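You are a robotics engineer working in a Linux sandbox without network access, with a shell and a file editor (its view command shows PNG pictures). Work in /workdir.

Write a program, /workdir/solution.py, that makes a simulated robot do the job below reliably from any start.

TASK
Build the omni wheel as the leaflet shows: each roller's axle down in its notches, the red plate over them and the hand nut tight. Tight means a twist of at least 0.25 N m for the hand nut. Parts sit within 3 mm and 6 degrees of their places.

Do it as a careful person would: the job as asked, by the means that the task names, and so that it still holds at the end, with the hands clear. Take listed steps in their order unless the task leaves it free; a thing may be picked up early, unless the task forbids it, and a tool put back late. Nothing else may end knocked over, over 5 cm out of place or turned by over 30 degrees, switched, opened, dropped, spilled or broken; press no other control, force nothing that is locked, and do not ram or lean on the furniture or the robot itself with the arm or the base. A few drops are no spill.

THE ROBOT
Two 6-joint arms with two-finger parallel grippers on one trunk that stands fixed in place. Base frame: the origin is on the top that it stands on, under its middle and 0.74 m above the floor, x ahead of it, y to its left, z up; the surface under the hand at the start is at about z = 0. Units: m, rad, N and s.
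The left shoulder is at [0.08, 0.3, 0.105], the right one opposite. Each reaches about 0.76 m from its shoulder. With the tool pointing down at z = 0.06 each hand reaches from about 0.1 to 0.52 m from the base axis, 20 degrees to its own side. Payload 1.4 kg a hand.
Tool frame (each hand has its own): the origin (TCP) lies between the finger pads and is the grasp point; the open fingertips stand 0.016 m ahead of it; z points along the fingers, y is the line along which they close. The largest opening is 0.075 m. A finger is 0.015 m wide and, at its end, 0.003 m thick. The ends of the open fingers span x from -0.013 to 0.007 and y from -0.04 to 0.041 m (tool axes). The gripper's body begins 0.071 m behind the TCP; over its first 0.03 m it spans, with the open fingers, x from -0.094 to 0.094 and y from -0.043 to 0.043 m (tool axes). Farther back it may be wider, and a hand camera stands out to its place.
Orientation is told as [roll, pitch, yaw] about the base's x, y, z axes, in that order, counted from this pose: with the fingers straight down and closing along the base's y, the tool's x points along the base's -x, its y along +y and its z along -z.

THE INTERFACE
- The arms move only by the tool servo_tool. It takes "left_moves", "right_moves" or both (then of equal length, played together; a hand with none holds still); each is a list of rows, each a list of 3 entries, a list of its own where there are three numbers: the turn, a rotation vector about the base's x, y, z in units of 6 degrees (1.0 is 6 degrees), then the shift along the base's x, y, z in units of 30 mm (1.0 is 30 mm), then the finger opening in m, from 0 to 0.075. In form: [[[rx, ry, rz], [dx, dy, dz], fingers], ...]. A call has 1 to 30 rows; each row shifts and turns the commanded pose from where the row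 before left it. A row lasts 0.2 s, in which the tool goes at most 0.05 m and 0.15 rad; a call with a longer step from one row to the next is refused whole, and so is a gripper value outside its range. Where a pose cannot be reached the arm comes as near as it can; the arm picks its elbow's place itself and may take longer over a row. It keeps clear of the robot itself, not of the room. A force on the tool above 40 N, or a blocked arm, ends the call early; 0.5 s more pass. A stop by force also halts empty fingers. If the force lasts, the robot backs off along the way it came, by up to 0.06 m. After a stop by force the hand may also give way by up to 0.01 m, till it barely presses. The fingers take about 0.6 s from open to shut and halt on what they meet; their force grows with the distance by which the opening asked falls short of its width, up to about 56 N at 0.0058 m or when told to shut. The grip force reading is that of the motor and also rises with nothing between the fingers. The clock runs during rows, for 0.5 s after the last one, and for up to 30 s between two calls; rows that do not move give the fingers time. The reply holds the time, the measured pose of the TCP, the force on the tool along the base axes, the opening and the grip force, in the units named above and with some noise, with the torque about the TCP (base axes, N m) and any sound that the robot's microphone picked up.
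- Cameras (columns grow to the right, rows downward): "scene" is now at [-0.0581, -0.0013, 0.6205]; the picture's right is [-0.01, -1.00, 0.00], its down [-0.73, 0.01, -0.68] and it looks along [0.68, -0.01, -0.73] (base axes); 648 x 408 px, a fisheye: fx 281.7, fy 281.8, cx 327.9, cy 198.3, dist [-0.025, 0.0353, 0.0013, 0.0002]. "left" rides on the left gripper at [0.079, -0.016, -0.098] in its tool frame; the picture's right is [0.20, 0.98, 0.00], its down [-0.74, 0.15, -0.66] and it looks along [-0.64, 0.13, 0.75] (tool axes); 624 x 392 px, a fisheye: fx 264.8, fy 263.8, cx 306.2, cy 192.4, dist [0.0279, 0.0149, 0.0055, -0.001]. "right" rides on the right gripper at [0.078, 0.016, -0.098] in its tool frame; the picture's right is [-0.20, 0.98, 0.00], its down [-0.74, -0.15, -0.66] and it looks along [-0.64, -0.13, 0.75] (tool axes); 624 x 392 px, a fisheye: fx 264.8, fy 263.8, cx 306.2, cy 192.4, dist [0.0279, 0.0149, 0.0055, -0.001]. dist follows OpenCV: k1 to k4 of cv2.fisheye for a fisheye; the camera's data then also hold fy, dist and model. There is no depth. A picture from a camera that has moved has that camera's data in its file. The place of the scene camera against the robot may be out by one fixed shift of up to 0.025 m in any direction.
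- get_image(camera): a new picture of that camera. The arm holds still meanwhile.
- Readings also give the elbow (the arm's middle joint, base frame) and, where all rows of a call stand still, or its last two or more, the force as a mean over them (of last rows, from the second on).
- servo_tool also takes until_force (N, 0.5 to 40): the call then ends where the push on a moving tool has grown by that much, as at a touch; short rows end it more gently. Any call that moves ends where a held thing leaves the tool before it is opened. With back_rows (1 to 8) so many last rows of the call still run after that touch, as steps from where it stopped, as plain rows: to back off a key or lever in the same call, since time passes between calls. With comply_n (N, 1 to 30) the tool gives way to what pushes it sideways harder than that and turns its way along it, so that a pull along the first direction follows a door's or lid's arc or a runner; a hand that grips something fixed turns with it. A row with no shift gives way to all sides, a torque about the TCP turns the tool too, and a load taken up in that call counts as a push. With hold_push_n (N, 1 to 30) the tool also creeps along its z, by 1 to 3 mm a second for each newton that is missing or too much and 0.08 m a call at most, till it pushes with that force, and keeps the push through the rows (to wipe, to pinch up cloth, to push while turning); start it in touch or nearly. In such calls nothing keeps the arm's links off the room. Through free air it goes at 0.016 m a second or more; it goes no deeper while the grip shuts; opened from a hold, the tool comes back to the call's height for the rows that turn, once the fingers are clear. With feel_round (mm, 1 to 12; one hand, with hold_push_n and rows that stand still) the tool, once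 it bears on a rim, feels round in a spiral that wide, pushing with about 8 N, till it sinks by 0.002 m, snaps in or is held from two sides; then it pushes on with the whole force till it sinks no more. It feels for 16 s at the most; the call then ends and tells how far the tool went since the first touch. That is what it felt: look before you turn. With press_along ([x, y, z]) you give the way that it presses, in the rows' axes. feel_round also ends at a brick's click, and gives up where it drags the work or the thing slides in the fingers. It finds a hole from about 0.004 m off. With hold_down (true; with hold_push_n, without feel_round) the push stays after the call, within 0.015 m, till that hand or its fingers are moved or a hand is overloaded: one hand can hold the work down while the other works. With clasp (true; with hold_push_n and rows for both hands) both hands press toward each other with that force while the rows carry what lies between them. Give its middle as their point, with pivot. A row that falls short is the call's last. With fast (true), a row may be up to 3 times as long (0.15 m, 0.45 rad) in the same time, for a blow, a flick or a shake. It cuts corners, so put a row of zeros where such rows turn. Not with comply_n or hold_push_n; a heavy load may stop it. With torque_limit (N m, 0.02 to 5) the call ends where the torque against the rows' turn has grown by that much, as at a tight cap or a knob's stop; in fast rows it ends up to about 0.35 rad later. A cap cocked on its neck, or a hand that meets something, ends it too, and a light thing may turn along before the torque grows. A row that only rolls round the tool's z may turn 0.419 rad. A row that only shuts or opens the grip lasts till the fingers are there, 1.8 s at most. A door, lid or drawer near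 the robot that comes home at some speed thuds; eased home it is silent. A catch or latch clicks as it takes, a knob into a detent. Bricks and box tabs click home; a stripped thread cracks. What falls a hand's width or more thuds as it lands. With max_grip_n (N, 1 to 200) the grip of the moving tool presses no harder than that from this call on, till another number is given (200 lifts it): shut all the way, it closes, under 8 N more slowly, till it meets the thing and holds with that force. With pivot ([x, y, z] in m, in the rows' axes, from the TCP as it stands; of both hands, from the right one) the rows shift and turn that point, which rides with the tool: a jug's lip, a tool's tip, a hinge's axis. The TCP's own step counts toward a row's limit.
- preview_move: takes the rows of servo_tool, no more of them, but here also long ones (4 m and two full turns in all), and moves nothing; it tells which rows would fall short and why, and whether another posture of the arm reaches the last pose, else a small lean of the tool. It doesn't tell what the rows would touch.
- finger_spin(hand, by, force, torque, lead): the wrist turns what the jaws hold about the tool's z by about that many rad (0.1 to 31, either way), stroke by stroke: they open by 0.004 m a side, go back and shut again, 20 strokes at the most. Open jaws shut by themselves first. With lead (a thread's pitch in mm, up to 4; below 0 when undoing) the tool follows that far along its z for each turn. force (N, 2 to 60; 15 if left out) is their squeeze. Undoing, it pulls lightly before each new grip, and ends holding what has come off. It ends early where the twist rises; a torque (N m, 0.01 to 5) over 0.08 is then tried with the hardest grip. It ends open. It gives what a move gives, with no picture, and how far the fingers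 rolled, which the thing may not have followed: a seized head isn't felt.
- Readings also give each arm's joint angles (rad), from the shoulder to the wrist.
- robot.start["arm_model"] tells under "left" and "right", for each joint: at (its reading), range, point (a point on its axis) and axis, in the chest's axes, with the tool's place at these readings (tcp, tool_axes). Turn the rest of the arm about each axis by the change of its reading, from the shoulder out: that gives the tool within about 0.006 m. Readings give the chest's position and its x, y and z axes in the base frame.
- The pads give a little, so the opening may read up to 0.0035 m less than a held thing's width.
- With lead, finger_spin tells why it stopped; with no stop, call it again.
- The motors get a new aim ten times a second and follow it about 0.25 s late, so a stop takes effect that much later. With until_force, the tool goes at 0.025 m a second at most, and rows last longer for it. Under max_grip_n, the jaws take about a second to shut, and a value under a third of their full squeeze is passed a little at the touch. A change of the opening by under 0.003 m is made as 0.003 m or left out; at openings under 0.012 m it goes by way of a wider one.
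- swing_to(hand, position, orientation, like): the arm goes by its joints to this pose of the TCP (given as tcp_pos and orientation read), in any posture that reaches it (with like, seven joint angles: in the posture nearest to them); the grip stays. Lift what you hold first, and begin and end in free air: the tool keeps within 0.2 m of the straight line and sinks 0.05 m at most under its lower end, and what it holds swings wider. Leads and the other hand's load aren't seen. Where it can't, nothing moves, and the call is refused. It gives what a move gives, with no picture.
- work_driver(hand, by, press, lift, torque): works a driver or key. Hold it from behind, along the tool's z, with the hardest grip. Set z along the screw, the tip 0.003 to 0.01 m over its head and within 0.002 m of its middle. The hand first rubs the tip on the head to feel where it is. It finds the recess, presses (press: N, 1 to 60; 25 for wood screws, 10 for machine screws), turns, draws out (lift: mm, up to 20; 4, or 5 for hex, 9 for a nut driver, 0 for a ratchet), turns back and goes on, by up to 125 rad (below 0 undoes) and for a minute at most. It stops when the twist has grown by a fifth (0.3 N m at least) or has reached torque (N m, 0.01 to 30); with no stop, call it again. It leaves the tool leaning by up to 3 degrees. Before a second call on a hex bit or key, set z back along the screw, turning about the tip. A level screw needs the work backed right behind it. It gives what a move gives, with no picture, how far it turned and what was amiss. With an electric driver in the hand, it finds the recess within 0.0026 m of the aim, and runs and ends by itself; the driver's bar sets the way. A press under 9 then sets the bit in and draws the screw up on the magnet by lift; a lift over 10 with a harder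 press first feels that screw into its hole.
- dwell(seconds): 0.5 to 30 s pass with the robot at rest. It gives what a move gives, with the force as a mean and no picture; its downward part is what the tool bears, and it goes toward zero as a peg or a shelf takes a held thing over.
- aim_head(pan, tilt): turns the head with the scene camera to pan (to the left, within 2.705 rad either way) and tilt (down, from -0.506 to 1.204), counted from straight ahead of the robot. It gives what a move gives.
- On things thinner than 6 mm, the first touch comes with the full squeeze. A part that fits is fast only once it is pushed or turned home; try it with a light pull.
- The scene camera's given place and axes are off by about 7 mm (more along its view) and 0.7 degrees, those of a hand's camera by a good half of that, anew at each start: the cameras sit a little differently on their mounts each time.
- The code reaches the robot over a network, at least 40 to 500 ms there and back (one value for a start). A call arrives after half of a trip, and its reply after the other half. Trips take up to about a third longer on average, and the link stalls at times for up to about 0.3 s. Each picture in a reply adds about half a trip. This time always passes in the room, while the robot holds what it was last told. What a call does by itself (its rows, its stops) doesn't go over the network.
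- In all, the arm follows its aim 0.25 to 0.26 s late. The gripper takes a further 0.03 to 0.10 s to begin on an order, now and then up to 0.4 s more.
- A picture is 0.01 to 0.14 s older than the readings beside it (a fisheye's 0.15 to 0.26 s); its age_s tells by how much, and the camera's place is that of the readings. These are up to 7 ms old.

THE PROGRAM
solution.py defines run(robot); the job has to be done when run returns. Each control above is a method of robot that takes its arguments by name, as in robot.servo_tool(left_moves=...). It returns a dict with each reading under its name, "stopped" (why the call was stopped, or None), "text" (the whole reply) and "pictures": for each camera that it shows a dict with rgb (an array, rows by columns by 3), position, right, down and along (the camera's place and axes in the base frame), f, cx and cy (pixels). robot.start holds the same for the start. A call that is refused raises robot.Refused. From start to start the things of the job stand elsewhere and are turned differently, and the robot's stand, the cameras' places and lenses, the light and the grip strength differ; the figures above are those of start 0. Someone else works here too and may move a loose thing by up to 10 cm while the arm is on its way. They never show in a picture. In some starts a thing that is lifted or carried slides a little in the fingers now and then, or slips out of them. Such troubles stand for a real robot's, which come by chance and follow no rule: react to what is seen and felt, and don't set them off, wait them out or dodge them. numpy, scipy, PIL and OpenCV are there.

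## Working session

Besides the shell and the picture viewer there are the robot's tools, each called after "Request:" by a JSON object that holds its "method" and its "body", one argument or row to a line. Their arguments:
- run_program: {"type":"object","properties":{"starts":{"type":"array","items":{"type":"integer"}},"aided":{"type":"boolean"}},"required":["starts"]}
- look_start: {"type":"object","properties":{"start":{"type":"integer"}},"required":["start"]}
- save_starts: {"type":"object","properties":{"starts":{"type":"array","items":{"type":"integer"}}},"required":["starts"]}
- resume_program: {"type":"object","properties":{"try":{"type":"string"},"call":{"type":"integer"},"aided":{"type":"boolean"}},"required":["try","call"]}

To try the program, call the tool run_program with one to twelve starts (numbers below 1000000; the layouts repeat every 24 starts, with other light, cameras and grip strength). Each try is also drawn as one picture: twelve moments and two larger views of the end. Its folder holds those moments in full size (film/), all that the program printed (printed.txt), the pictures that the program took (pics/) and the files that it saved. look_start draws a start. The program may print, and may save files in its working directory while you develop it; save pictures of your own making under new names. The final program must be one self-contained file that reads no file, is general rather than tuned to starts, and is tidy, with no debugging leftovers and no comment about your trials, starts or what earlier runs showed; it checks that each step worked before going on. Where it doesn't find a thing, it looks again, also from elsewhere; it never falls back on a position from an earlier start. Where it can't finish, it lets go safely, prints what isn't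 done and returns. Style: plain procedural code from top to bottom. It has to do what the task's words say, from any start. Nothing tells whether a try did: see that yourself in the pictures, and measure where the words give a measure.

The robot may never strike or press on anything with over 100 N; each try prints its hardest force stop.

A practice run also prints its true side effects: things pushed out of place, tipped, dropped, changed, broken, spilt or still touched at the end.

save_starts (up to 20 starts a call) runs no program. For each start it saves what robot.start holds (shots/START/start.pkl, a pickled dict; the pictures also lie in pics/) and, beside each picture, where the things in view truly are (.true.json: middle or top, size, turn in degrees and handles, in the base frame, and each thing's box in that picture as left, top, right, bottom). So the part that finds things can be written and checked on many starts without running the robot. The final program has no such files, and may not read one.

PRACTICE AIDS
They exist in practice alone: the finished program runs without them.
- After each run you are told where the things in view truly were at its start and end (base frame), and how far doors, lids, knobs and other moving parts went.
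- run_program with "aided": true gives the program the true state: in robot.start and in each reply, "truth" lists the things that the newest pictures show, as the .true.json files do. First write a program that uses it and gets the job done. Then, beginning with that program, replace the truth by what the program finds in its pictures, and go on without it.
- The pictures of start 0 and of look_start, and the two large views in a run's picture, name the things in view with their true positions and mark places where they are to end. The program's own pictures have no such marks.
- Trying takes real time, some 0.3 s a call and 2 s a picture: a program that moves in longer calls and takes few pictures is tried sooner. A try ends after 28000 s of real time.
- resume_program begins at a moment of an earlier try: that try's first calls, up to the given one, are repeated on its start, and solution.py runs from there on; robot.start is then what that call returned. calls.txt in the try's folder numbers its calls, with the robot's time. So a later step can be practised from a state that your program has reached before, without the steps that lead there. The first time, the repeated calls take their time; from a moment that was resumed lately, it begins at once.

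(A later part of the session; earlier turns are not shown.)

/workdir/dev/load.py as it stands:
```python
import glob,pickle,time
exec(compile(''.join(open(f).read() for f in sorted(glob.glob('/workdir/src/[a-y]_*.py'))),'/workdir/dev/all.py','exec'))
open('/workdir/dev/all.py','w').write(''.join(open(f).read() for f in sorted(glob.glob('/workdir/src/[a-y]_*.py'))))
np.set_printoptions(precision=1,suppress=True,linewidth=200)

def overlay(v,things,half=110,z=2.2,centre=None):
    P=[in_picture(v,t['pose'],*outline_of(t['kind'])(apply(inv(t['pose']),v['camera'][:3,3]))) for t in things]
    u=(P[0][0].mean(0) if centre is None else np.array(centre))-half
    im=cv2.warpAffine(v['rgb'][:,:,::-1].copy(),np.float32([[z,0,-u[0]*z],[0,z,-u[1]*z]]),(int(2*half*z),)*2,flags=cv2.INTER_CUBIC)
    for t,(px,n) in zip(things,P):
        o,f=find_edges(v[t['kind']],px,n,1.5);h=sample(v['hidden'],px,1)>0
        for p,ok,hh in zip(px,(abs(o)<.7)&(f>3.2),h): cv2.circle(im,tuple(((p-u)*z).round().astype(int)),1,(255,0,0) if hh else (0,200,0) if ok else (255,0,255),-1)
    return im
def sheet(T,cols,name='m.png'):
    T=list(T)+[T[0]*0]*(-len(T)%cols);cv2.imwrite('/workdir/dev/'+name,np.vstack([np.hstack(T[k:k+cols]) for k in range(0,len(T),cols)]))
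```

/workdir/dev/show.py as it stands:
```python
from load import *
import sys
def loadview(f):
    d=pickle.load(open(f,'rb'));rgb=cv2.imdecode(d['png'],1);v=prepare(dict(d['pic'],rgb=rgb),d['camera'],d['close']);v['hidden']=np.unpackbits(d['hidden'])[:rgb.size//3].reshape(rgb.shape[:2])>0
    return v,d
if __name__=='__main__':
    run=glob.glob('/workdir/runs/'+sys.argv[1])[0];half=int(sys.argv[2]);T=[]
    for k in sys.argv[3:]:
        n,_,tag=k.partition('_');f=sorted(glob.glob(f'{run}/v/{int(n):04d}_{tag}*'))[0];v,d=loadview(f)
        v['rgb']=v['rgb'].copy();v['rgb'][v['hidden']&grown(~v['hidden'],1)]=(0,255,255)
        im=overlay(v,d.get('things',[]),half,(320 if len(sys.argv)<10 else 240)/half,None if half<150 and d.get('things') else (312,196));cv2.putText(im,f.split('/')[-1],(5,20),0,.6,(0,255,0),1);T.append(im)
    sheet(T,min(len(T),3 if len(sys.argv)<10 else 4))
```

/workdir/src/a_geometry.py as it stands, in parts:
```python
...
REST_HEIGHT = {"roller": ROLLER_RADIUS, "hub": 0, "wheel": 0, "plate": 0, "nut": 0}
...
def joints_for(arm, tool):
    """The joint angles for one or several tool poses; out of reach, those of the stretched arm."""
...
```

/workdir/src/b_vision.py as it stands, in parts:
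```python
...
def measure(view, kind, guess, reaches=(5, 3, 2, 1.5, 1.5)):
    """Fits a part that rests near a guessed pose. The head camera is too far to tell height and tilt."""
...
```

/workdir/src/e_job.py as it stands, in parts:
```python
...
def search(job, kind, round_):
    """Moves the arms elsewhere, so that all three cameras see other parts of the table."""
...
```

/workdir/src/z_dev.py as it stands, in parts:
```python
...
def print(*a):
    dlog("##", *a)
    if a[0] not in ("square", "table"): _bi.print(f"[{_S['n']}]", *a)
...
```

```bash
cd /workdir; for s in 7 2; do echo == $s; cat runs/019_start$s/printed.txt | grep -v '^square\|^table' | head -30; done; head -40 runs/019_start7/dbg.txt | cut -c1-220
```

```text
== 7
[9] Setback: a pose is out of the left arm's reach
[10] Setback: a pose is out of the left arm's reach
[11] Setback: a pose is out of the left arm's reach
[12] Setback: a pose is out of the left arm's reach
[13] Setback: a pose is out of the left arm's reach
[14] Setback: a pose is out of the left arm's reach
[15] Setback: a pose is out of the left arm's reach
[16] Setback: a pose is out of the left arm's reach
[17] Setback: a pose is out of the left arm's reach
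[225] Setback: the roller doesn't go down into its notches
[347] Setback: the roller is not where it was last seen
[390] Setback: no loose roller is to be found within reach
[390] Not done: 1 rollers are not seated, the plate is not on and the hand nut is not tight.
== 2
[45] Setback: the right hand can't get at the roller
[55] Setback: the right hand can't get at the roller
[65] Setback: the right hand can't get at the roller
[75] Setback: the right hand can't get at the roller
[85] Setback: the right hand can't get at the roller
[95] Setback: the right hand can't get at the roller
[105] Setback: the right hand can't get at the roller
[115] Setback: the right hand can't get at the roller
[125] Setback: the right hand can't get at the roller
[135] Setback: the right hand can't get at the roller
[145] Setback: the right hand can't get at the roller
[155] Setback: the right hand can't get at the roller
[156] Not done: 7 rollers are not seated, the plate is not on and the hand nut is not tight.
[1]   > aim_h r 0 0.0 {'pan': -0.15, 'tilt': 1.0} t 1.6 [ 188.2 -627.7  121.3] F [0.5, 0.0, -0.1] Tz 0.0 w 0.0751 
[2]   > dwell r 0 0.0 {'seconds': 0.5} t 2.8 [ 188.2 -627.7  121.3] F [0.2, -0.4, 0.3] Tz -0.01 w 0.0751 
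[3] ## table [22. 27. 34. 52.] [0.5 0.3 0.3 1. ] [0.7 0.7 0. ]
[4] survey h0.80[ 311. -252.] p0.98[ 458. -584.] r1.00[ 284. -125.] r0.98[ 258. -394.] r0.95[114. -81.] r0.94[199. -31.] r0.93[ 493. -310.] r0.91[ 606. -539.] r0.88[ 559. -438.]
[5]   > servo l 2 [0. 0. 0.]  t 6.6 [297.3 245.1 142.5] F [0.1, 0.3, 0.0] Tz 0.01 w 0.0751 
[6] mount left 1.0 [-6.7  1.2  2.6  0.2  0.3  0.1]
[7]   > servo r 2 [0. 0. 0.]  t 8.0 [ 188.2 -627.7  121.3] F [0.7, 0.3, 0.5] Tz -0.01 w 0.0751 
[8] mount right 0.94 [-9.5 -1.2  7.2 -0.7  0.1  0.2]
[9] survey h0.80[ 311. -252.] p0.97[ 458. -584.] r1.00[ 284. -125.] r1.00[114. -81.] r0.99[ 258. -394.] r0.97[ 493. -310.] r0.96[199. -31.] r0.91[ 558. -438.] r0.86[ 607. -540.]
[9] ## Setback: a pose is out of the left arm's reach
[10] survey h0.80[ 311. -252.] n0.44[ 149. -256.] p0.97[ 458. -584.] r1.00[ 284. -125.] r0.99[ 492. -310.] r0.97[199. -31.] r0.95[ 257. -393.] r0.91[114. -81.] r0.89[ 559. -438.] r0.87[ 606. -539.]
[10] ## Setback: a pose is out of the left arm's reach
[11] survey h0.80[ 311. -252.] p0.97[ 458. -584.] r1.00[ 284. -125.] r1.00[ 257. -393.] r0.98[ 492. -310.] r0.97[199. -31.] r0.95[115. -81.] r0.88[ 607. -539.] r0.85[ 558. -438.]
[11] ## Setback: a pose is out of the left arm's reach
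[12] survey h0.80[ 311. -252.] n0.46[ 150. -256.] p0.97[ 458. -584.] r1.00[ 284. -125.] r1.00[ 258. -394.] r0.98[199. -31.] r0.97[ 492. -310.] r0.95[ 558. -439.] r0.94[114. -81.] r0.88[ 605. -539.]
[12] ## Setback: a pose is out of the left arm's reach
[13] survey h0.80[ 311. -252.] n0.46[ 150. -256.] p0.97[ 458. -584.] r1.00[ 284. -125.] r1.00[114. -81.] r0.97[ 257. -394.] r0.96[ 492. -310.] r0.94[199. -31.] r0.90[ 559. -438.] r0.88[ 605. -539.]
[13] ## Setback: a pose is out of the left arm's reach
[14] survey h0.80[ 311. -252.] n0.41[ 149. -255.] p0.98[ 458. -584.] r1.00[ 284. -125.] r0.96[199. -31.] r0.95[114. -81.] r0.94[ 257. -393.] r0.93[ 493. -310.] r0.85[ 560. -438.] r0.84[ 608. -539.]
[14] ## Setback: a pose is out of the left arm's reach
[15] survey h0.80[ 311. -252.] p0.97[ 458. -584.] r1.00[ 284. -125.] r0.99[ 257. -393.] r0.98[ 492. -310.] r0.95[114. -81.] r0.94[198. -31.] r0.93[ 558. -439.] r0.92[ 606. -539.]
[15] ## Setback: a pose is out of the left arm's reach
[16] survey h0.80[ 311. -252.] p0.97[ 458. -584.] r1.00[ 284. -125.] r1.00[115. -81.] r0.98[ 492. -310.] r0.97[ 257. -393.] r0.96[199. -31.] r0.92[ 558. -439.] r0.88[ 606. -540.]
[16] ## Setback: a pose is out of the left arm's reach
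[17] survey h0.80[ 311. -252.] n0.46[ 150. -256.] p0.97[ 458. -584.] r1.00[ 284. -125.] r0.98[199. -31.] r0.97[ 493. -310.] r0.96[115. -81.] r0.91[ 257. -394.] r0.88[ 605. -539.] r0.84[ 558. -439.]
[17] ## Setback: a pose is out of the left arm's reach
[18] survey h0.80[ 311. -252.] n0.61[ 151. -256.] p0.96[ 458. -584.] r1.00[ 257. -393.] r1.00[ 284. -125.] r0.97[ 493. -310.] r0.96[199. -31.] r0.96[115. -81.] r0.86[ 558. -438.] r0.84[ 606. -539.]
[19]   > servo l 30 [-301.7  281.9   29.5]  t 53.5 [ -3.  527.5 176.6] F [0.2, 0.3, 3.1] Tz -0.01 w 0.0751 
[20]   > servo l 9 [ -4.  -39.1 -82. ]  t 56.0 [ -8.  488.5  92.3] F [-0.3, -0.3, 0.2] Tz -0.04 w 0.0751 
[20] lag [0.4 0.6 2.3] [ 0.3 -0.  -0.5]
[21]   > servo r 22 [142.9 410.6 -26.3]  t 61.2 [ 333.  -218.8   94.3] F [1.7, -0.2, 0.6] Tz 0.01 w 0.0751 
[21] lag [ 1.9 -1.7 -0.7] [ 0.2  0.3 -0.3]
[22] learn hub fit 0.98 seen 0.92 sur 9752 miss [-5.   0.6  0.1  1.8  1.6 -0. ] err [ 0.1  0.1  0.  -1.  -2.2 -0.4] at [ 313.9 -257.5    0.     0.     0.    -0.1] ([0.312, -0.253, 0.026], 136.0, 0)
[22] seats [0 0 0 0 0 0 0 0] 0:- 1:- 2:- 3:- 4:- 7:-
[23]   > servo r 30 [-34.5 -82.8   4.5]  t 68.4 [ 296.6 -301.8   98.6] F [2.3, -0.4, 1.5] Tz 0.06 w 0.0751 
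[24]   > servo r 5 [ 0.7 -4.5  0. ]  t 70.0 [ 297.4 -304.5   98.2] F [2.1, 0.1, 0.2] Tz 0.06 w 0.0751 
[24] lag [-0.9  0.7 -0.9] [-0.   0.4  0.5]
[25] learn hub fit 0.72 seen 0.97 sur 5 miss [ 5.  -0.1  2.6 -0.   1.  -0.2] err [-0.   0.5  0.2 -1.6 -2.2  1.8] at [ 317.8 -258.3    0.    -0.     0.     1.8] ([0.312, -0.253, 0.026], 136.0, 0)
[25] seats [0 0 0 0 0 0 0 0] 0:- 3:- 4:- 5:- 6:- 7:-
[25] MARK roller 0 89
```

```bash
cd /workdir; grep -v '  > \|lag' runs/019_start2/dbg.txt | sed -n 1,48p | cut -c1-230
```

```text
[3] ## table [37. 17. 28. 17.] [0.6 0.3 0.2 1. ] [0.7 0.7 0. ]
[4] survey h0.95[ 248. -225.] n0.73[274.  87.] n0.46[ 591. -183.] p0.94[ 609. -236.] r1.00[ 394. -193.] r1.00[ 488. -177.] r1.00[344. -14.] r1.00[ 407. -128.] r1.00[380. -70.] r1.00[ 318. -110.] r1.00[ 312. -393.] r0.97[ 150. -138
[6] mount left 0.99 [-3.5  0.8 -0.1  0.3  0.2  0.1]
[8] mount right 0.97 [-8.4 -2.8  3.5 -0.1  0.3 -0.1]
[9] survey h0.95[ 248. -225.] n0.72[274.  88.] n0.45[ 592. -183.] p0.94[ 609. -236.] r1.00[ 394. -193.] r1.00[ 487. -177.] r1.00[345. -14.] r1.00[ 407. -128.] r1.00[380. -69.] r1.00[ 318. -110.] r1.00[ 312. -394.] r0.98[ 150. -138
[12] learn hub fit 1.00 seen 0.31 sur 2242 miss [-81.3   6.9 -10.3  -1.3  -5.2  -0.1] err [-0.   0.7 -0.2  3.5 -0.2  1. ] at [ 154.9 -269.4   -0.    -0.    -0.    30. ] ([0.172, -0.274, 0.026], -13.0, 0)
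[12] seats [0 0 0 0 0 0 0 0] 0:- 7:-
[14] learn hub fit 1.00 seen 0.91 sur 6 miss [-0.5 -1.4  4.1  0.7 -1.5 -0.1] err [ 0.1  0.6  1.2  3.8 -0.2  3.1] at [ 152.2 -278.3   -0.     0.    -0.    32.1] ([0.172, -0.274, 0.026], -13.0, 0)
[14] seats [0 0 0 0 0 0 0 0] 0:- 1:- 2:- 3:- 7:-
[17] learn hub fit 0.98 seen 0.93 sur 4 miss [-2.4  2.4 -0.6  0.1  1.2 -0.2] err [-0.1  0.5  1.   3.4  0.3  3.5] at [ 152.9 -277.    -0.     0.     0.    32.2] ([0.172, -0.274, 0.026], -13.0, 0)
[17] seats [0 0 0 0 0 0 0 0] 0:- 3:- 4:- 5:- 6:- 7:-
[19] learn hub fit 0.97 seen 0.93 sur 3 miss [-0.4  0.5 -0.  -0.1  0.5  0.2] err [-0.2  0.5  1.   3.2  0.5  3.6] at [ 153.2 -276.7   -0.     0.     0.    32.3] ([0.172, -0.274, 0.026], -13.0, 0)
[19] seats [0 0 0 0 0 0 0 0] 0:- 3:- 4:- 5:- 6:- 7:-
[19] MARK roller 0 35
[20] survey h0.97[ 153. -277.] n0.75[274.  87.] n0.46[ 592. -183.] p0.94[ 609. -236.] r1.00[344. -14.] r1.00[ 488. -177.] r1.00[ 407. -128.] r1.00[380. -70.] r1.00[ 394. -193.] r1.00[ 318. -110.] r0.78[ 150. -138.] r1.00[ 312. -39
[20] grasp right roller [ 311.7 -393.5   11.9    0.    -0.    98.1] 0.1 [180.   0.   0.]
[22] learn roller fit 0.98 seen 1.00 sur 7265 miss [-0.3 17.8 -4.1 -0.3 -1.2 -0. ] err [-0.   0.3  0.9  3.2  0.5  3.6] at [ 295.9 -396.8   10.     0.1   -0.1  102.6] ([0.313, -0.393, 0.012], 103.0, 0)
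[22] grasp right roller [ 295.9 -396.8   10.     0.1   -0.1  102.6] 0.0 [180.   0.   0.]
[24] learn roller fit 0.97 seen 1.00 sur 1 miss [-1.   0.2 -0.5 -1.3  0.9  0.8] err [0.  0.3 0.9 3.3 0.6 3.6] at [ 295.6 -397.     9.7   -0.    -0.1  103. ] ([0.313, -0.393, 0.012], 103.0, 0)
[26] learn roller fit 1.00 seen 1.00 sur 1 miss [ 0.4  0.7 -0.3 -0.4  0.6 -0.1] err [0.  0.3 0.9 3.3 0.6 3.6] at [ 295.3 -396.9    9.7   -0.1   -0.   103. ] ([0.313, -0.393, 0.012], 103.0, 0)
[32] held roller fit 0.97/0.94 seen 0.59 [-2.5  0.   8.5] axis [57.3 -1.2  1.8] was [-2.9  0.3  8.9] at [ 294.  -394.7   55.5] ([0.312, -0.392, 0.058], 103.0, 2)
[34] learn hub fit 0.98 seen 0.82 sur 9559 miss [ 1.4  3.3  1.   0.2 -0.1  0. ] err [0.  0.3 1.  3.1 0.4 3.6] at [ 152.6 -274.     0.     0.     0.    32.5] ([0.172, -0.274, 0.026], -13.0, 0)
[34] held roller fit 0.97/0.92 seen 0.59 [-3.3 -0.2  9.4] axis [57.3 -0.7  1.8] was [-1.7  0.2  7.5] at [ 203.8 -248.3   60.1] ([0.223, -0.247, 0.062], 121.0, 3)
[34] line 18.0 [ 4.4  1.3 29.4] [-0.1  0.4 -0.7]
[36] learn hub fit 0.98 seen 0.76 sur 1 miss [-0.3  0.8  0.1  0.2 -0.1 -0.1] err [0.  0.3 1.  3.1 0.2 3.6] at [ 152.1 -274.2    0.     0.     0.    32.5] ([0.172, -0.274, 0.026], -13.0, 0)
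[36] held roller fit 0.97/0.94 seen 0.58 [-2.6 -0.   8.6] axis [57.2 -1.9  1.7] was [-2.5 -0.   8.4] at [ 201.4 -243.7   32.5] ([0.221, -0.243, 0.034], 121.0, 3)
[36] line 18.0 [ 0.  -0.1  1.6] [0.  0.2 1. ]
[38] learn hub fit 0.98 seen 0.71 sur 4 miss [-0.6  0.6 -0.3  0.  -0.1 -0.5] err [0.1 0.3 0.9 3.1 0.2 3.8] at [ 151.7 -274.2    0.     0.     0.    32.4] ([0.172, -0.274, 0.026], -13.0, 0)
[38] line 0.0 [-0.5 -0.1  0.1] [-0.  -0.1  0.7]
[42] learn hub fit 0.95 seen 0.84 sur 2 miss [ 0.8 -0.8  0.7 -0.   0.1 -0.3] err [0.2 0.2 1.1 3.1 0.3 3.8] at [ 151.6 -274.1    0.1    0.     0.    32.4] ([0.172, -0.274, 0.026], -13.0, 0)
[42] seats [1 0 0 0 0 0 0 0] 0:1.00/0.3 1:- 2:- 3:-
[42] MARK roller 1 66
[43] survey h0.95[ 152. -274.] n0.74[274.  87.] n0.45[ 584. -279.] n0.43[ 592. -183.] p0.94[ 608. -236.] r1.00[345. -14.] r1.00[ 488. -177.] r1.00[ 407. -128.] r1.00[380. -70.] r1.00[ 151. -138.] r1.00[ 394. -193.] r1.00[ 318. -11
[43] grasp right roller [ 219.6 -242.7   11.8    0.    -0.   116.2] 11.1 [-90.   0.   0.]
[45] learn roller fit 1.00 seen 1.00 sur 2109 miss [ 7.7 13.6 -6.1  3.4  0.1 -0. ] err [0.1 0.1 0.8 3.  0.3 3.9] at [ 206.2 -242.9    7.7    0.2    0.5  121.6] ([0.221, -0.243, 0.014], 121.0, 5)
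[45] ## Setback: the right hand can't get at the roller
[47] survey h0.95[ 152. -274.] n0.75[274.  87.] n0.49[ 591. -183.] p0.95[ 608. -236.] r1.00[344. -14.] r1.00[ 488. -177.] r1.00[ 407. -128.] r1.00[380. -70.] r1.00[ 394. -193.] r1.00[ 318. -110.] r1.00[ 151. -138.] r0.89[ 219. -24
[50] learn hub fit 1.00 seen 0.93 sur 3328 miss [ 3.1 -2.6  0.5 -0.  -1.2 -0. ] err [0.2 0.5 1.  3.4 0.2 3.9] at [ 151.9 -276.5   -0.     0.    -0.    32.5] ([0.172, -0.274, 0.026], -13.0, 0)
[50] seats [1 0 0 0 0 0 0 0] 0:0.99/0.6 1:- 2:- 5:- 6:- 7:-
[52] learn hub fit 0.99 seen 0.90 sur 1 miss [-0.9 -0.4  0.1 -0.1  0.5 -0.3] err [0.3 0.4 1.1 3.3 0.4 4.1] at [ 151.9 -276.3   -0.     0.    -0.    32.6] ([0.172, -0.274, 0.026], -13.0, 0)
[52] seats [1 0 0 0 0 0 0 0] 0:0.97/0.5 1:- 3:- 4:- 5:- 6:- 7:-
[52] MARK roller 1 83
[53] survey h0.99[ 152. -276.] n0.74[274.  87.] n0.49[ 591. -183.] n0.41[ 585. -279.] p0.94[ 609. -236.] r1.00[344. -14.] r1.00[ 488. -177.] r1.00[ 407. -128.] r1.00[380. -69.] r1.00[ 394. -193.] r1.00[ 318. -110.] r0.90[ 221. -24
[53] grasp right roller [ 220.8 -242.9   11.7    0.    -0.   117.6] 10.2 [-90.   0.   0.]
[55] learn roller fit 0.97 seen 1.00 sur 2227 miss [10.  15.8 -5.5  3.4 -0.9  0. ] err [0.1 0.3 0.8 3.2 0.4 4.2] at [ 203.9 -243.2    8.3    0.3    0.4  122.9] ([0.221, -0.243, 0.014], 121.0, 5)
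[55] ## Setback: the right hand can't get at the roller
[57] survey h0.99[ 152. -276.] n0.75[274.  87.] n0.46[ 592. -183.] p0.94[ 608. -236.] r1.00[344. -14.] r1.00[ 488. -177.] r1.00[ 407. -128.] r1.00[380. -70.] r1.00[ 394. -194.] r1.00[ 318. -110.] r1.00[ 151. -138.] r0.91[ 219. -24
[60] learn hub fit 1.00 seen 0.92 sur 3359 miss [ 2.4 -0.3  0.5  0.1 -0.8  0. ] err [0.1 0.6 1.  3.5 0.2 4.1] at [ 151.6 -276.8    0.     0.    -0.    32.7] ([0.172, -0.274, 0.026], -13.0, 0)
```

```bash
cd /workdir; awk -F'[][]' '$2>=196 && $2<=240' runs/019_start7/dbg.txt | grep -v 'lag\|survey' | cut -c1-210
```

```text
[196] learn hub fit 0.90 seen 0.72 sur 1 miss [-0.1  0.5 -0.7  0.  -0.1  0.1] err [ 0.7 -1.1  1.1 -0.9 -2.5 -0.2] at [ 310.9 -258.7    0.     0.     0.     0.1] ([0.312, -0.253, 0.026], 136.0, 0)
[196] line 0.0 [ 2.6  2.2 10.2] [-0.8 -0.  -0.3]
[197]   > servo r 11 [ 0.   0.3 22.7]  t 343.7 [ 367.8 -260.7   40.8] F [-1.2, -0.6, -1.6] Tz 0.02 w 0.0223 
[198] learn hub fit 0.91 seen 0.75 sur 1 miss [-0.1 -0.4  0.4 -0.1 -0.1 -0.1] err [ 0.8 -1.1  1.1 -1.  -2.5 -0.2] at [ 310.8 -258.7    0.     0.     0.     0.1] ([0.312, -0.253, 0.026], 136.0, 0)
[198] held roller fit 0.89/0.90 seen 0.60 [-2.2 -0.3 13. ] axis [-54.5  -0.2  17.7] was [-2.3 -0.1 13.3] at [ 367.3 -259.5   29.2] ([0.368, -0.256, 0.032], -90.0, 7)
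[198] line 18.0 [-3.6 -1.5 -0.9] [-0.6 -0.6 -0.9]
[199]   > servo r 4 [-0.1  1.5 -0.6]  t 345.6 [ 368.3 -260.2   42.6] F [-1.7, 0.2, -0.1] Tz -0.05 w 0.0223 
[200] learn hub fit 0.77 seen 0.75 sur 1 miss [ 0.  -0.3  0.5 -0.   0.  -0.1] err [ 0.8 -1.1  1.1 -1.  -2.5 -0.1] at [ 310.8 -258.7    0.     0.     0.     0.1] ([0.312, -0.253, 0.026], 136.0, 0)
[200] held roller fit 0.85/0.95 seen 0.60 [-3.4 -0.4 14.6] axis [-55.2   0.7  15.2] was [-1.4 -0.1 11.9] at [ 367.7 -257.2   29.8] ([0.368, -0.256, 0.034], -89.0, 7)
[200] line 18.0 [-1.2 -1.2 -1. ] [-0.8  2.2  0.9]
[201]   > servo r 4 [ 0.5 -0.7  1.4]  t 347.7 [ 369.6 -260.2   44.1] F [-2.8, -0.9, -0.7] Tz 0.03 w 0.0223 
[202] learn hub fit 0.88 seen 0.75 sur 2 miss [-0.3  0.9  0.2  0.2  0.1  0.2] err [ 0.7 -1.1  1.2 -1.1 -2.6 -0.2] at [ 310.8 -258.7    0.     0.     0.     0.1] ([0.312, -0.253, 0.026], 136.0, 0)
[202] held roller fit 0.90/1.00 seen 0.61 [-3.8 -0.6 15.1] axis [-55.4  -0.3  14.5] was [-2.5 -0.2 13.5] at [ 369.4 -257.9   30.7] ([0.37, -0.257, 0.035], -90.0, 9)
[202] line 18.0 [-1.9  0.6  0.5] [-1.2  0.7 -0.6]
[203]   > servo r 4 [-0.6  1.9  0.2]  t 349.5 [ 369.1 -258.2   44.8] F [-2.2, -0.5, -1.1] Tz -0.04 w 0.0223 
[204] learn hub fit 0.87 seen 0.78 sur 1 miss [-0.1  0.4 -0.1  0.1  0.1  0.2] err [ 0.6 -1.1  1.2 -1.1 -2.6 -0.3] at [ 310.8 -258.6    0.     0.     0.     0. ] ([0.312, -0.253, 0.026], 136.0, 0)
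[204] held roller fit 0.80/0.85 seen 0.60 [-3.9 -0.4 15.5] axis [-55.5   1.3  14.2] was [-2.9 -0.4 14. ] at [ 368.6 -255.9   30.9] ([0.369, -0.255, 0.036], -89.0, 9)
[204] line 18.0 [ 0.2 -0.3  0.2] [-0.5  0.4  1.5]
[205]   > servo r 16 [  0.1   0.2 -23. ]  t 353.7 [ 370.  -257.5   34.5] F [1.7, 0.0, 9.0] Tz 0.07 w 0.0223 
[206] learn hub fit 0.82 seen 0.73 sur 1 miss [ 0.3 -0.1 -0.3 -0.1  0.   0.1] err [ 0.6 -1.2  1.3 -1.1 -2.6 -0.4] at [ 310.7 -258.6    0.     0.     0.    -0. ] ([0.312, -0.253, 0.026], 136.0, 0)
[206] line 0.0 [4.2 0.3 7.6] [-0.2  0.3 -0.1]
[207]   > servo r 11 [ 0.3 -0.  23. ]  t 357.2 [ 369.2 -257.6   40.9] F [0.2, -0.5, -1.6] Tz -0.01 w 0.0223 
[208] learn hub fit 0.84 seen 0.76 sur 1 miss [-0.1 -0.4  0.6  0.   0.1  0. ] err [ 0.7 -1.1  1.2 -1.2 -2.6 -0.5] at [ 310.8 -258.5    0.     0.     0.    -0.1] ([0.312, -0.253, 0.026], 136.0, 0)
[208] held roller fit 0.83/0.95 seen 0.59 [-3.3 -0.1 14.7] axis [-55.    3.4  15.7] was [-3.  -0.2 14.4] at [ 368.4 -256.1   27.7] ([0.369, -0.254, 0.032], -90.0, 11)
[208] line 18.0 [ 2.  -0.5 -4. ] [ 1.5 -1.5  1.7]
[209]   > servo r 4 [-0.3 -4.3  0.3]  t 359.3 [ 368.8 -262.    44.8] F [4.1, 0.3, 0.1] Tz 0.01 w 0.0223 
[210] learn hub fit 0.91 seen 0.75 sur 2 miss [ 0.1 -0.5  0.   0.  -0.1 -0.3] err [ 0.7 -1.1  1.2 -1.2 -2.6 -0.4] at [ 310.8 -258.5    0.     0.     0.    -0.1] ([0.312, -0.253, 0.026], 136.0, 0)
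[210] held roller fit 0.90/0.88 seen 0.59 [-2.2 -0.3 12.9] axis [-54.5  -0.4  17.5] was [-2.5  0.1 13.6] at [ 367.8 -260.9   32.8] ([0.368, -0.257, 0.035], -92.0, 10)
[210] line 18.0 [-1.3 -1.   2.3] [-0.6 -2.3 -2.9]
[211]   > servo r 4 [ 0.7  1.5 -1.6]  t 361.1 [ 369.7 -260.6   44.2] F [0.8, 1.2, 0.9] Tz -0.04 w 0.0223 
[212] learn hub fit 0.92 seen 0.74 sur 1 miss [ 0.3 -0.5 -0.1  0.   0.  -0.1] err [ 0.8 -1.2  1.3 -1.2 -2.5 -0.4] at [ 310.7 -258.5    0.     0.     0.    -0.1] ([0.312, -0.253, 0.026], 136.0, 0)
[212] held roller fit 0.82/0.85 seen 0.59 [-2.2  0.  13.2] axis [-54.2   1.6  18.4] was [-1.4 -0.1 11.8] at [ 368.3 -259.    32.1] ([0.369, -0.256, 0.035], -89.0, 8)
[212] line 18.0 [ 0.4 -0.5  1.2] [ 0.8 -1.4  1.6]
[213]   > servo r 16 [  0.4  -0.7 -23.2]  t 365.3 [ 372.1 -261.5   36. ] F [-0.4, -0.1, 9.3] Tz 0.02 w 0.0223 
[214] learn hub fit 0.83 seen 0.74 sur 2 miss [ 0.   0.1 -0.9  0.1  0.   0. ] err [ 0.8 -1.3  1.2 -1.1 -2.6 -0.5] at [ 310.7 -258.4   -0.     0.     0.    -0.2] ([0.312, -0.253, 0.026], 136.0, 0)
[214] line 0.0 [ 1.8  2.2 11.9] [-0.7 -0.2  0.2]
[215]   > servo r 11 [ 0.1 -0.1 22.5]  t 368.8 [ 369.6 -261.9   40.9] F [-1.0, -0.2, -1.0] Tz -0.03 w 0.0223 
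[216] learn hub fit 0.86 seen 0.75 sur 2 miss [ 0.   0.3  0.8 -0.2 -0.1  0. ] err [ 0.8 -1.2  1.3 -1.2 -2.5 -0.5] at [ 310.7 -258.4   -0.     0.     0.    -0.2] ([0.312, -0.253, 0.026], 136.0, 0)
[216] held roller fit 0.92/0.85 seen 0.59 [-2.4 -0.3 13.3] axis [-54.7   0.3  17. ] was [-1.4  0.2 12.2] at [ 368.8 -260.1   29. ] ([0.37, -0.257, 0.032], -91.0, 8)
[216] line 18.0 [-3.1  0.1 -1.1] [-0.8  1.5 -1. ]
[217]   > servo r 4 [-0.7  1.1  0.9]  t 370.6 [ 368.9 -260.9   43.8] F [-2.6, -0.6, -0.7] Tz 0.0 w 0.0223 
[218] learn hub fit 0.80 seen 0.76 sur 3 miss [-0.3  0.4  0.3 -0.2  0.1  0.2] err [ 0.7 -1.2  1.3 -1.3 -2.5 -0.5] at [ 310.6 -258.4   -0.     0.     0.    -0.2] ([0.312, -0.253, 0.026], 136.0, 0)
[218] held roller fit 0.89/0.95 seen 0.61 [-4.4 -0.8 16.2] axis [-55.4  -0.6  14.6] was [-1.6 -0.1 12.2] at [ 368.3 -257.1   29.6] ([0.369, -0.258, 0.035], -90.0, 8)
[218] line 18.0 [-0.2 -0.3 -1.2] [-1.5  2.9 -0.9]
[219]   > servo r 4 [-0.3 -1.5  2.1]  t 372.8 [ 369.2 -262.5   45.4] F [-1.1, -0.5, 0.2] Tz 0.0 w 0.0223 
[220] learn hub fit 0.86 seen 0.74 sur 1 miss [0.  0.2 0.1 0.2 0.  0.1] err [ 0.6 -1.2  1.4 -1.3 -2.6 -0.7] at [ 310.7 -258.3   -0.     0.     0.    -0.3] ([0.312, -0.253, 0.026], 136.0, 0)
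[220] held roller fit 0.92/0.95 seen 0.60 [-3.1 -0.5 14.1] axis [-55.   -0.2  16. ] was [-3.6 -0.6 15.2] at [ 368.2 -261.2   32.6] ([0.369, -0.259, 0.036], -89.0, 11)
[220] line 18.0 [-3.1 -0.6  2.7] [-0.4 -1.7  0.4]
[221]   > servo r 4 [ 0.7  2.5 -1.6]  t 374.6 [ 369.4 -259.4   44.5] F [-0.9, 0.3, 1.0] Tz -0.02 w 0.0223 
[222] learn hub fit 0.85 seen 0.74 sur 2 miss [ 0.1 -0.9  0.   0.1  0.1 -0.2] err [ 0.8 -1.2  1.4 -1.3 -2.5 -0.8] at [ 310.7 -258.2   -0.     0.     0.    -0.4] ([0.312, -0.253, 0.026], 136.0, 0)
[222] held roller fit 0.93/1.00 seen 0.60 [-2.9 -0.3 13.9] axis [-54.9   0.3  16.3] was [-2.3 -0.3 13.1] at [ 368.1 -257.5   31.9] ([0.369, -0.255, 0.035], -89.0, 10)
[222] line 18.0 [ 0.7 -0.8  0.8] [-1.1 -0.5  1.2]
[223]   > servo r 16 [  0.6  -1.  -23.4]  t 378.8 [ 372.  -260.2   35.5] F [1.7, 0.4, 9.7] Tz 0.04 w 0.0223 
[224] learn hub fit 0.90 seen 0.73 sur 1 miss [ 0.1 -0.  -0.4 -0.2  0.  -0. ] err [ 0.7 -1.3  1.4 -1.3 -2.5 -0.7] at [ 310.4 -258.3   -0.     0.     0.    -0.3] ([0.312, -0.253, 0.026], 136.0, 0)
[224] line 0.0 [ 2.6  1.  10.6] [-0.9  0.2  0.1]
[225]   > servo r 11 [ 0.3 -0.1 22.9]  t 382.1 [ 370.6 -260.5   43. ] F [-1.4, 0.3, 0.1] Tz 0.01 w 0.0223 
[225] ## Setback: the roller doesn't go down into its notches
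[226]   > servo r 12 [ 1.9 -9.9 66.1]  t 385.1 [ 373.1 -270.5  107.9] F [-0.3, -0.6, -1.0] Tz -0.01 w 0.0223 
[228]   > servo l 4 [-0.2 -0.3 -1.2]  t 388.4 [ -8.8 488.2  89.7] F [0.0, 0.1, 1.5] Tz -0.01 w 0.0751 
[229]   > servo r 8 [-78.   69.4 -14.9]  t 390.8 [ 295.2 -199.6   95.4] F [1.2, -0.1, 1.3] Tz -0.01 w 0.0223 
[230] learn hub fit 1.00 seen 0.74 sur 1 miss [ 0.4 -1.5  1.  -0.2 -0.4  0.1] err [ 0.8 -1.1  1.3 -1.2 -2.2 -0.3] at [ 310.7 -258.6   -0.     0.    -0.     0.1] ([0.312, -0.253, 0.026], 136.0, 0)
[230] seats [0 0 0 1 1 1 1 1] 0:- 1:- 2:- 3:1.00/0.4 4:1.00/0.4
[231]   > servo r 30 [-20.  -90.9   8.4]  t 398.1 [ 275.7 -291.9  102.8] F [0.3, 0.5, 1.0] Tz 0.04 w 0.0223 
[232]   > servo r 13 [ 20.7 -34.4  -2.4]  t 401.4 [ 295.3 -326.3  100.4] F [0.0, -0.7, 0.3] Tz 0.02 w 0.0223 
[233] learn hub fit 0.97 seen 0.73 sur 10 miss [ 2.7  4.8  0.3 -0.3  0.9 -0.3] err [ 0.  -0.9  1.1 -1.2 -2.5  0.8] at [ 313.  -258.3   -0.     0.    -0.     0.2] ([0.312, -0.253, 0.026], 136.0, 0)
[233] seats [0 0 0 1 1 1 1 1] 0:- 3:0.95/0.3 4:0.97/0.3 5:1.00/0.9 6:0.82/0.2 7:0.81/0.4
[233] MARK roller 5 424
[233] put right [ 280. -440.   12.   -0.   -0. -120.] 0.6
[234]   > servo r 10 [ -7.8 -95.  -26.4]  t 404.8 [ 287.1 -420.8   74. ] F [-0.8, -0.7, -0.5] Tz 0.06 w 0.0223 
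[235]   > servo r 15 [ -1.6  -7.3 -57.8]  t 408.5 [ 286.5 -428.8   21.8] F [1.6, 1.2, 6.1] Tz -0.06 w 0.0223 
[235] down [ 280.3 -440.4    9.7    0.2   -0.1 -120. ]
[236]   > servo r 3 [ 0.2 -0.4  5.7]  t 409.8 [ 286.6 -428.6   22.1] F [-0.2, 0.2, -0.6] Tz -0.05 w 0.0223 
[237]   > servo r 2 [0. 0. 0.]  t 411.1 [ 286.7 -428.5   22.1] F [0.0, 0.4, -1.0] Tz -0.01 w 0.0365 
[238]   > servo r 10 [ 1.6  7.3 49.8]  t 413.8 [ 287.1 -421.1   69.4] F [-0.4, -0.3, -1.6] Tz 0.01 w 0.0365 
[239] grasp right roller [ 283.5 -431.7   11.7   -0.     0.1   53.5] 0.1 [180.   0.   0.]
[240]   > servo r 7 [ 1.9 -2.8  1.1]  t 417.6 [ 290.5 -425.6   73. ] F [2.7, -0.6, 1.4] Tz -0.03 w 0.0365 
```

```bash
cd /workdir; awk -F'[][]' '$2>=172 && $2<=196' runs/019_start7/dbg.txt | grep -v 'lag\|survey\|  > ' | cut -c1-210; echo; awk -F'[][]' '$2>=318 && $2<=350' runs/019_start7/dbg.txt | grep -v 'lag\|  > ' | cut -c1-210
```

```text
[172] learn roller fit 0.98 seen 1.00 sur 5290 miss [-4.4 -2.  -1.2 -2.2 -0.9 -0. ] err [ 0.6 -0.9  1.  -1.  -1.9 -0.1] at [ 556.8 -440.    11.9   -0.2   -0.1   20.9] ([0.553, -0.437, 0.012], -159.0, 0)
[172] grasp right roller [ 556.8 -440.    11.9   -0.2   -0.1   20.9] 1.4 [ -0.   0. -20.]
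[174] learn roller fit 0.96 seen 1.00 sur 1 miss [ 0.1  0.3 -0.6  1.4 -2.  -0.2] err [ 0.6 -1.   1.  -1.  -1.9 -0.1] at [ 556.4 -440.    11.9   -0.1   -0.2   20.7] ([0.553, -0.437, 0.012], -159.0, 0)
[176] learn roller fit 0.96 seen 1.00 sur 2 miss [-0.5  1.5  1.5 -1.3 -1.6  0.3] err [ 0.5 -0.9  1.  -1.  -1.9 -0.2] at [ 555.3 -439.7   11.9   -0.1   -0.3   20.7] ([0.553, -0.437, 0.012], -159.0, 0)
[182] held roller fit 0.88/0.21 seen 0.59 [-3.4 -0.6 15.2] axis [-54.5  -0.7  17.6] was [-1.5  1.9 13. ] at [ 548.2 -445.1   55.4] ([0.545, -0.442, 0.056], -159.0, 6)
[184] learn hub fit 0.80 seen 0.85 sur 10410 miss [-0.2 -2.7  0.4  1.   0.3 -0. ] err [ 0.8 -0.9  1.  -1.2 -2.8 -0.3] at [ 312.4 -259.     0.     0.     0.     0.2] ([0.312, -0.253, 0.026], 136.0, 0)
[184] held roller fit 0.67/0.59 seen 0.64 [-6.4 -2.  19.1] axis [-56.3  -3.8   9.7] was [-2.6 -0.5 14.1] at [ 372.7 -254.8   59. ] ([0.371, -0.258, 0.067], -89.0, 8)
[184] line 18.0 [ 7.8  0.3 30.2] [-0.3 -1.4 -0.6]
[186] learn hub fit 0.81 seen 0.76 sur 2 miss [-0.1 -1.  -0.3 -0.4 -0.1 -0.2] err [ 0.8 -0.9  1.  -1.1 -2.5 -0.2] at [ 311.9 -258.8    0.     0.     0.     0.2] ([0.312, -0.253, 0.026], 136.0, 0)
[186] held roller fit 0.93/0.74 seen 0.58 [-1.7  0.2 12.6] axis [-53.8   2.4  19.5] was [-2.6 -0.5 14.1] at [ 368.9 -260.7   35.2] ([0.369, -0.257, 0.038], -88.0, 8)
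[186] line 18.0 [-1.6 -1.2  5. ] [ 1.3 -1.9  3.1]
[188] learn hub fit 0.87 seen 0.76 sur 1 miss [-0.   0.3 -0.1 -0.  -0.1 -0.3] err [ 0.8 -0.9  1.  -1.1 -2.5 -0.2] at [ 311.8 -258.6    0.     0.     0.     0.1] ([0.312, -0.253, 0.026], 136.0, 0)
[188] held roller fit 0.83/0.78 seen 0.59 [-3.5  0.1 15. ] axis [-54.8   3.3  16.5] was [-0.9  0.4 11.5] at [ 370.2 -255.6   29.5] ([0.37, -0.255, 0.034], -91.0, 8)
[188] line 18.0 [ 1.2  0.4 -1.8] [1.5 2.4 1.1]
[190] learn hub fit 0.88 seen 0.74 sur 2 miss [-0.1  1.2 -0.2  0.1 -0.1  0.2] err [ 0.7 -1.   1.1 -1.  -2.6 -0.2] at [ 311.4 -258.7    0.     0.     0.     0.2] ([0.312, -0.253, 0.026], 136.0, 0)
[190] held roller fit 0.90/0.79 seen 0.61 [-3.8 -0.7 15.1] axis [-55.5   0.5  14.2] was [-2.7  0.3 14. ] at [ 370.  -259.8   28.8] ([0.37, -0.259, 0.033], -93.0, 8)
[190] line 18.0 [-3.1  0.7 -1. ] [ 0.7  2.4 -3.1]
[192] learn hub fit 0.94 seen 0.75 sur 1 miss [ 0.3  0.4 -0.1 -0.1 -0.1  0. ] err [ 0.7 -1.   1.1 -1.  -2.6 -0.2] at [ 311.3 -258.6    0.     0.     0.     0.1] ([0.312, -0.253, 0.026], 136.0, 0)
[192] held roller fit 0.78/1.00 seen 0.59 [-3.7 -0.3 15.6] axis [-54.5   1.6  17.5] was [-3.  -0.5 14.1] at [ 368.9 -256.7   28.7] ([0.369, -0.256, 0.034], -90.0, 8)
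[192] line 18.0 [ 0.  -0.4 -2.1] [ 0.5 -3.   0.6]
[194] learn hub fit 0.89 seen 0.76 sur 3 miss [-0.1 -1.1 -0.1 -0.   0.  -0.3] err [ 0.8 -1.1  1.2 -1.  -2.5 -0.2] at [ 310.9 -258.7    0.     0.     0.     0.1] ([0.312, -0.253, 0.026], 136.0, 0)
[194] held roller fit 0.85/0.86 seen 0.60 [-3.1 -0.3 14.3] axis [-54.7   0.6  17.1] was [-2.9 -0.2 14.5] at [ 369.4 -257.9   30.9] ([0.37, -0.256, 0.035], -91.0, 7)
[194] line 18.0 [-0.   0.4  0. ] [-0.4 -0.2 -0.4]
[196] learn hub fit 0.90 seen 0.72 sur 1 miss [-0.1  0.5 -0.7  0.  -0.1  0.1] err [ 0.7 -1.1  1.1 -0.9 -2.5 -0.2] at [ 310.9 -258.7    0.     0.     0.     0.1] ([0.312, -0.253, 0.026], 136.0, 0)
[196] line 0.0 [ 2.6  2.2 10.2] [-0.8 -0.  -0.3]

[321] held roller fit 0.84/0.55 seen 0.60 [-0.9 -0.1  9.3] axis [57.3 -0.5 -1.6] was [-1.2  1.2  9.2] at [ 186.  -491.6   58.5] ([0.183, -0.489, 0.059], -19.0, 2)
[323] learn hub fit 0.97 seen 0.64 sur 14752 miss [-0.4  0.2  1.4  0.4 -0.6  0. ] err [ 0.7 -0.5  0.8 -1.  -1.9  0.7] at [ 308.8 -253.8    0.     0.    -0.     1. ] ([0.311, -0.254, 0.026], 136.0, 0)
[323] held roller fit 0.84/0.60 seen 0.61 [-1.1 -0.4  9.6] axis [56.9  2.3 -6.7] was [-0.1  0.1  8.3] at [ 311.3 -197.    63.1] ([0.311, -0.196, 0.067], 0.0, 5)
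[323] line 18.0 [ 3.4  1.4 32.3] [ 1.4 -5.5 -2.7]
[325] learn hub fit 0.97 seen 0.62 sur 1 miss [ 0.5 -0.  -0.7  0.1  0.   0. ] err [ 0.7 -0.6  0.7 -0.9 -2.   0.8] at [ 309.4 -254.    -0.     0.    -0.     1.2] ([0.311, -0.254, 0.026], 136.0, 0)
[325] held roller fit 0.79/0.74 seen 0.59 [0.5 0.4 7.5] axis [56.7 -0.6 -8.2] was [-0.3 -0.3  8.5] at [ 306.6 -195.2   34.6] ([0.307, -0.195, 0.037], 3.0, 9)
[325] line 18.0 [-2.  -1.1  4.4] [ 0.5 -1.2  2.8]
[327] learn hub fit 0.94 seen 0.57 sur 3 miss [ 0.4 -1.1 -0.  -0.   0.  -0.3] err [ 0.9 -0.6  0.8 -0.9 -2.   0.8] at [ 309.3 -254.1   -0.     0.    -0.     1.1] ([0.311, -0.254, 0.026], 136.0, 0)
[327] held roller fit 0.70/0.75 seen 0.60 [-0.   0.2  8. ] axis [57.1 -0.4 -4.5] was [1.2 0.5 6.5] at [ 309.3 -196.    29.4] ([0.309, -0.195, 0.032], 1.0, 10)
[327] line 18.0 [-0.7 -0.9 -0.7] [ 0.2 -0.4  0.6]
[329] learn hub fit 0.93 seen 0.47 sur 1 miss [ 0.3 -0.5 -0.6 -0.   0.2 -0.2] err [ 1.  -0.7  0.8 -1.  -2.   0.8] at [ 309.3 -254.2   -0.     0.    -0.     1.1] ([0.311, -0.254, 0.026], 136.0, 0)
[329] line 0.0 [-0.3 -0.   2.7] [ 0.3 -0.   0.4]
[333] learn hub fit 0.98 seen 0.62 sur 1 miss [-0.4  0.9  0.1  0.  -0.1  0.2] err [ 0.8 -0.7  0.8 -0.9 -2.   0.7] at [ 309.2 -254.1   -0.    -0.    -0.     1. ] ([0.311, -0.254, 0.026], 136.0, 0)
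[333] seats [1 1 0 1 1 1 1 1] 2:1.00/1.8 3:1.00/0.2 4:1.00/0.4
[333] MARK roller 7 581
[334] survey h0.98[ 309. -254.] p0.96[ 458. -584.] n0.41[ 259. -195.] r1.00[ 308. -196.]
[340] survey h0.98[ 309. -254.] n0.62[ 151. -256.] p0.98[ 458. -584.] n0.41[ 259. -195.] r1.00[ 308. -196.]
[345] survey h0.98[ 309. -254.] n0.41[ 486. -540.] r0.62[ 391. -451.] p0.98[ 458. -584.] n0.41[ 259. -195.] r1.00[ 308. -196.]
[345] grasp right roller [ 390.6 -451.     6.7    1.1   -2.2   47. ] 0.3 [-0.  0.  0.]
[347] missing roller [ 390.6 -451.     6.7    1.1   -2.2   47. ]
[347] ## Setback: the roller is not where it was last seen
[349] survey h0.98[ 309. -254.] n0.71[ 151. -256.] p0.99[ 457. -584.] n0.41[ 486. -540.] n0.41[ 259. -195.] r1.00[ 308. -196.]
```

```bash
cd /workdir; cat > dev/st1.py <<'E'
import re,sys,glob,numpy as np
np.set_printoptions(precision=1,suppress=True,linewidth=200)
for f in sorted(glob.glob(f'/workdir/runs/{sys.argv[1]}/dbg.txt')):
    E=[];err=None
    for l in open(f):
        m=re.search(r'learn (\w+) .* err \[(.*?)\] at \[(.*?)\] \(\[(.*?)\]',l)
        if m:
            at=np.array(m[3].split(),float)[:2];t=np.array(m[4].split(','),float)[:2]*1000;E.append(at-t);err=m[2]
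    if E: E=np.array(E);E=E[np.abs(E).max(1)<50];print(f.split('/')[-2],len(E),'first',E[0],'median',np.median(E,0),'sd',E.std(0),'last',E[-1],err)
E
python dev/st1.py '01[0-49]_*'
```

```text
011_start21 52 first [-5.3  5. ] median [-7.8 -1.2] sd [2.3 2.9] last [-5.4 -6. ] -1.1  1.  -0.3  2.1 -0.1  3.3
012_start13 9 first [-1.7 -0.8] median [ 0.6 -1.9] sd [1.1 0.9] last [ 0.6 -2.9]  0.6  0.4 -0.2  0.3 -2.9  1.1
012_start18 15 first [-2.1  2.4] median [-1.   2.8] sd [1.6 0.3] last [-1.1  2.9]  0.3  0.5 -0.5 -0.1 -0.  -1.6
012_start21 41 first [-4.3  3.9] median [-7.  -0.3] sd [1.2 2.8] last [-6.  -6.2] -1.6  0.8  0.1  2.2 -0.1  2.8
013_start13 41 first [-1.8 -0.9] median [-0.4 -4.4] sd [1.3 2. ] last [-1.5 -1.8]  0.2  0.3 -0.3  0.4 -2.1  1.2
013_start18 64 first [-2.2  2.4] median [0.7 1.4] sd [1.1 1.3] last [-0.7  0. ] -0.3  0.2  0.  -0.2  0.  -1.8
013_start21 48 first [-4.2  4.2] median [-7.8  0.5] sd [1.6 3.1] last [-6.6 -5.4] -1.   0.5  0.1  2.2 -0.   2.6
014_start13 113 first [-2.  -5.4] median [ 0.  -2.9] sd [1.4 2. ] last [ 0.  -2.9]  0.6  0.6 -0.4  0.4 -2.7  0.7
014_start18 103 first [-2.2  2.4] median [0.9 1.5] sd [1.2 1.5] last [ 2.6 -1. ] -0.   0.3 -0.2 -0.2 -0.3 -1.8
014_start21 85 first [-4.1  4.1] median [-4.4 -2.2] sd [2.9 3.2] last [ 0.5 -2.6] -2.1  1.1 -0.   1.8  0.3  3.2
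019_start0 138 first [ 1.8 -0.3] median [ 3.1 -2.5] sd [2.1 2.8] last [ 1.4 -2.9]  0.3  0.2  0.7 -1.2 -0.9  1. 
019_start12 74 first [ 3.9 -0.9] median [ 5.1 -0.4] sd [1.5 2.5] last [ 3.7 -2. ] -0.6  0.3  0.  -1.4  0.1 -2.7
019_start2 45 first [-17.1   4.6] median [-18.5  -3. ] sd [2.  1.9] last [-15.3  -1.8] -0.8  0.5  0.6  3.   0.4  4.4
019_start20 95 first [3.  6.4] median [2.4 0.8] sd [2.2 2.6] last [0.7 1.3] -1.1  0.3 -0.2 -0.2  2.2  0.1
019_start22 90 first [-4.1  8.5] median [0.4 5.5] sd [2.2 2.3] last [4.7 4.9] -1.9  0.4  0.1 -1.1  4.8  0.7
019_start7 98 first [ 1.9 -4.5] median [ 0.3 -5.2] sd [2.2 2.6] last [2.6 0.7]  0.9  0.2  0.5 -1.4 -2.1  1.6
```

```bash
cd /workdir/dev; cat t_arm.py; cat > t_arm2.py <<'E'
from show import *
from scipy.optimize import least_squares
for run in sorted(glob.glob('/workdir/runs/019_*'))+['/workdir/runs/014_start21']:
    D=[]
    for f in sorted(glob.glob(run+'/v/*_learn.pkl')):
        v,d=loadview(f);t=d['things'][0];arm=d['arm']
        m=measure(v,t['kind'],t['pose'],(3,2,1.5,1.5))
        c=[x for x in d['truth'] if x['name'].endswith(t['kind'])]
        if m['fit']<0.9 or not c or m['seen']<0.6: continue
        c=min(c,key=lambda x:norm(x['centre']-m['pose'][:3,3]))
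        if c['tilt']>1: continue
        D.append((t['kind'],joints_for(arm,arm['read']),arm['mount']@inv(v['camera'])@m['pose'],np.r_[c['centre'][:2],REST_HEIGHT[t['kind']]]))
    pickle.dump((arm,D),open('arm_%s.pkl'%run.split('/')[-1],'wb'));print(run,len(D))
E
python t_arm2.py
```

```text
from show import *
T=[]
for r in ('014_start21','014_start13','014_start18'):
  for f in sorted(glob.glob(f'../runs/{r}/job*.pkl'))[:5]:
    n=int(f.split('job')[-1][:-4]);g=glob.glob(f'../runs/{r}/v/{n+1:04d}_survey*')
    if not g: continue
    job=pickle.load(open(f,'rb'));v,d=loadview(g[0]);arm=job['builder'];F=link_frames(arm,true_joints(arm))
    z=2.2;u=project(v,apply(F[2],[10*MM,0,-100*MM]))-85
    im=cv2.warpAffine(v['rgb'][:,:,::-1].copy(),np.float32([[z,0,-u[0]*z],[0,z,-u[1]*z]]),(374,374),flags=cv2.INTER_CUBIC)
    for c,rad in zip(*arm_balls(arm,true_joints(arm),arm['width'])):
        if rad>.015: cv2.circle(im,tuple(((project(v,c)-u)*z).round().astype(int)),int(z*v['f']*rad/norm(c-v['camera'][:3,3])),(0,255,255),1)
    for p in ([79,16,-98],[105,21,-128]): cv2.circle(im,tuple(((project(v,apply(F[3],np.array(p)*MM))-u)*z).round().astype(int)),3,(0,0,255),-1)
    cv2.circle(im,tuple(((project(v,apply(F[2],np.array([100,0,-74])*MM))-u)*z).round().astype(int)),3,(0,255,0),-1)
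    T.append(im)
sheet(T[:12],4)
/workdir/runs/019_start0 99
/workdir/runs/019_start12 59
/workdir/runs/019_start2 32
/workdir/runs/019_start20 66
/workdir/runs/019_start22 62
/workdir/runs/019_start7 57
/workdir/runs/014_start21 59
```

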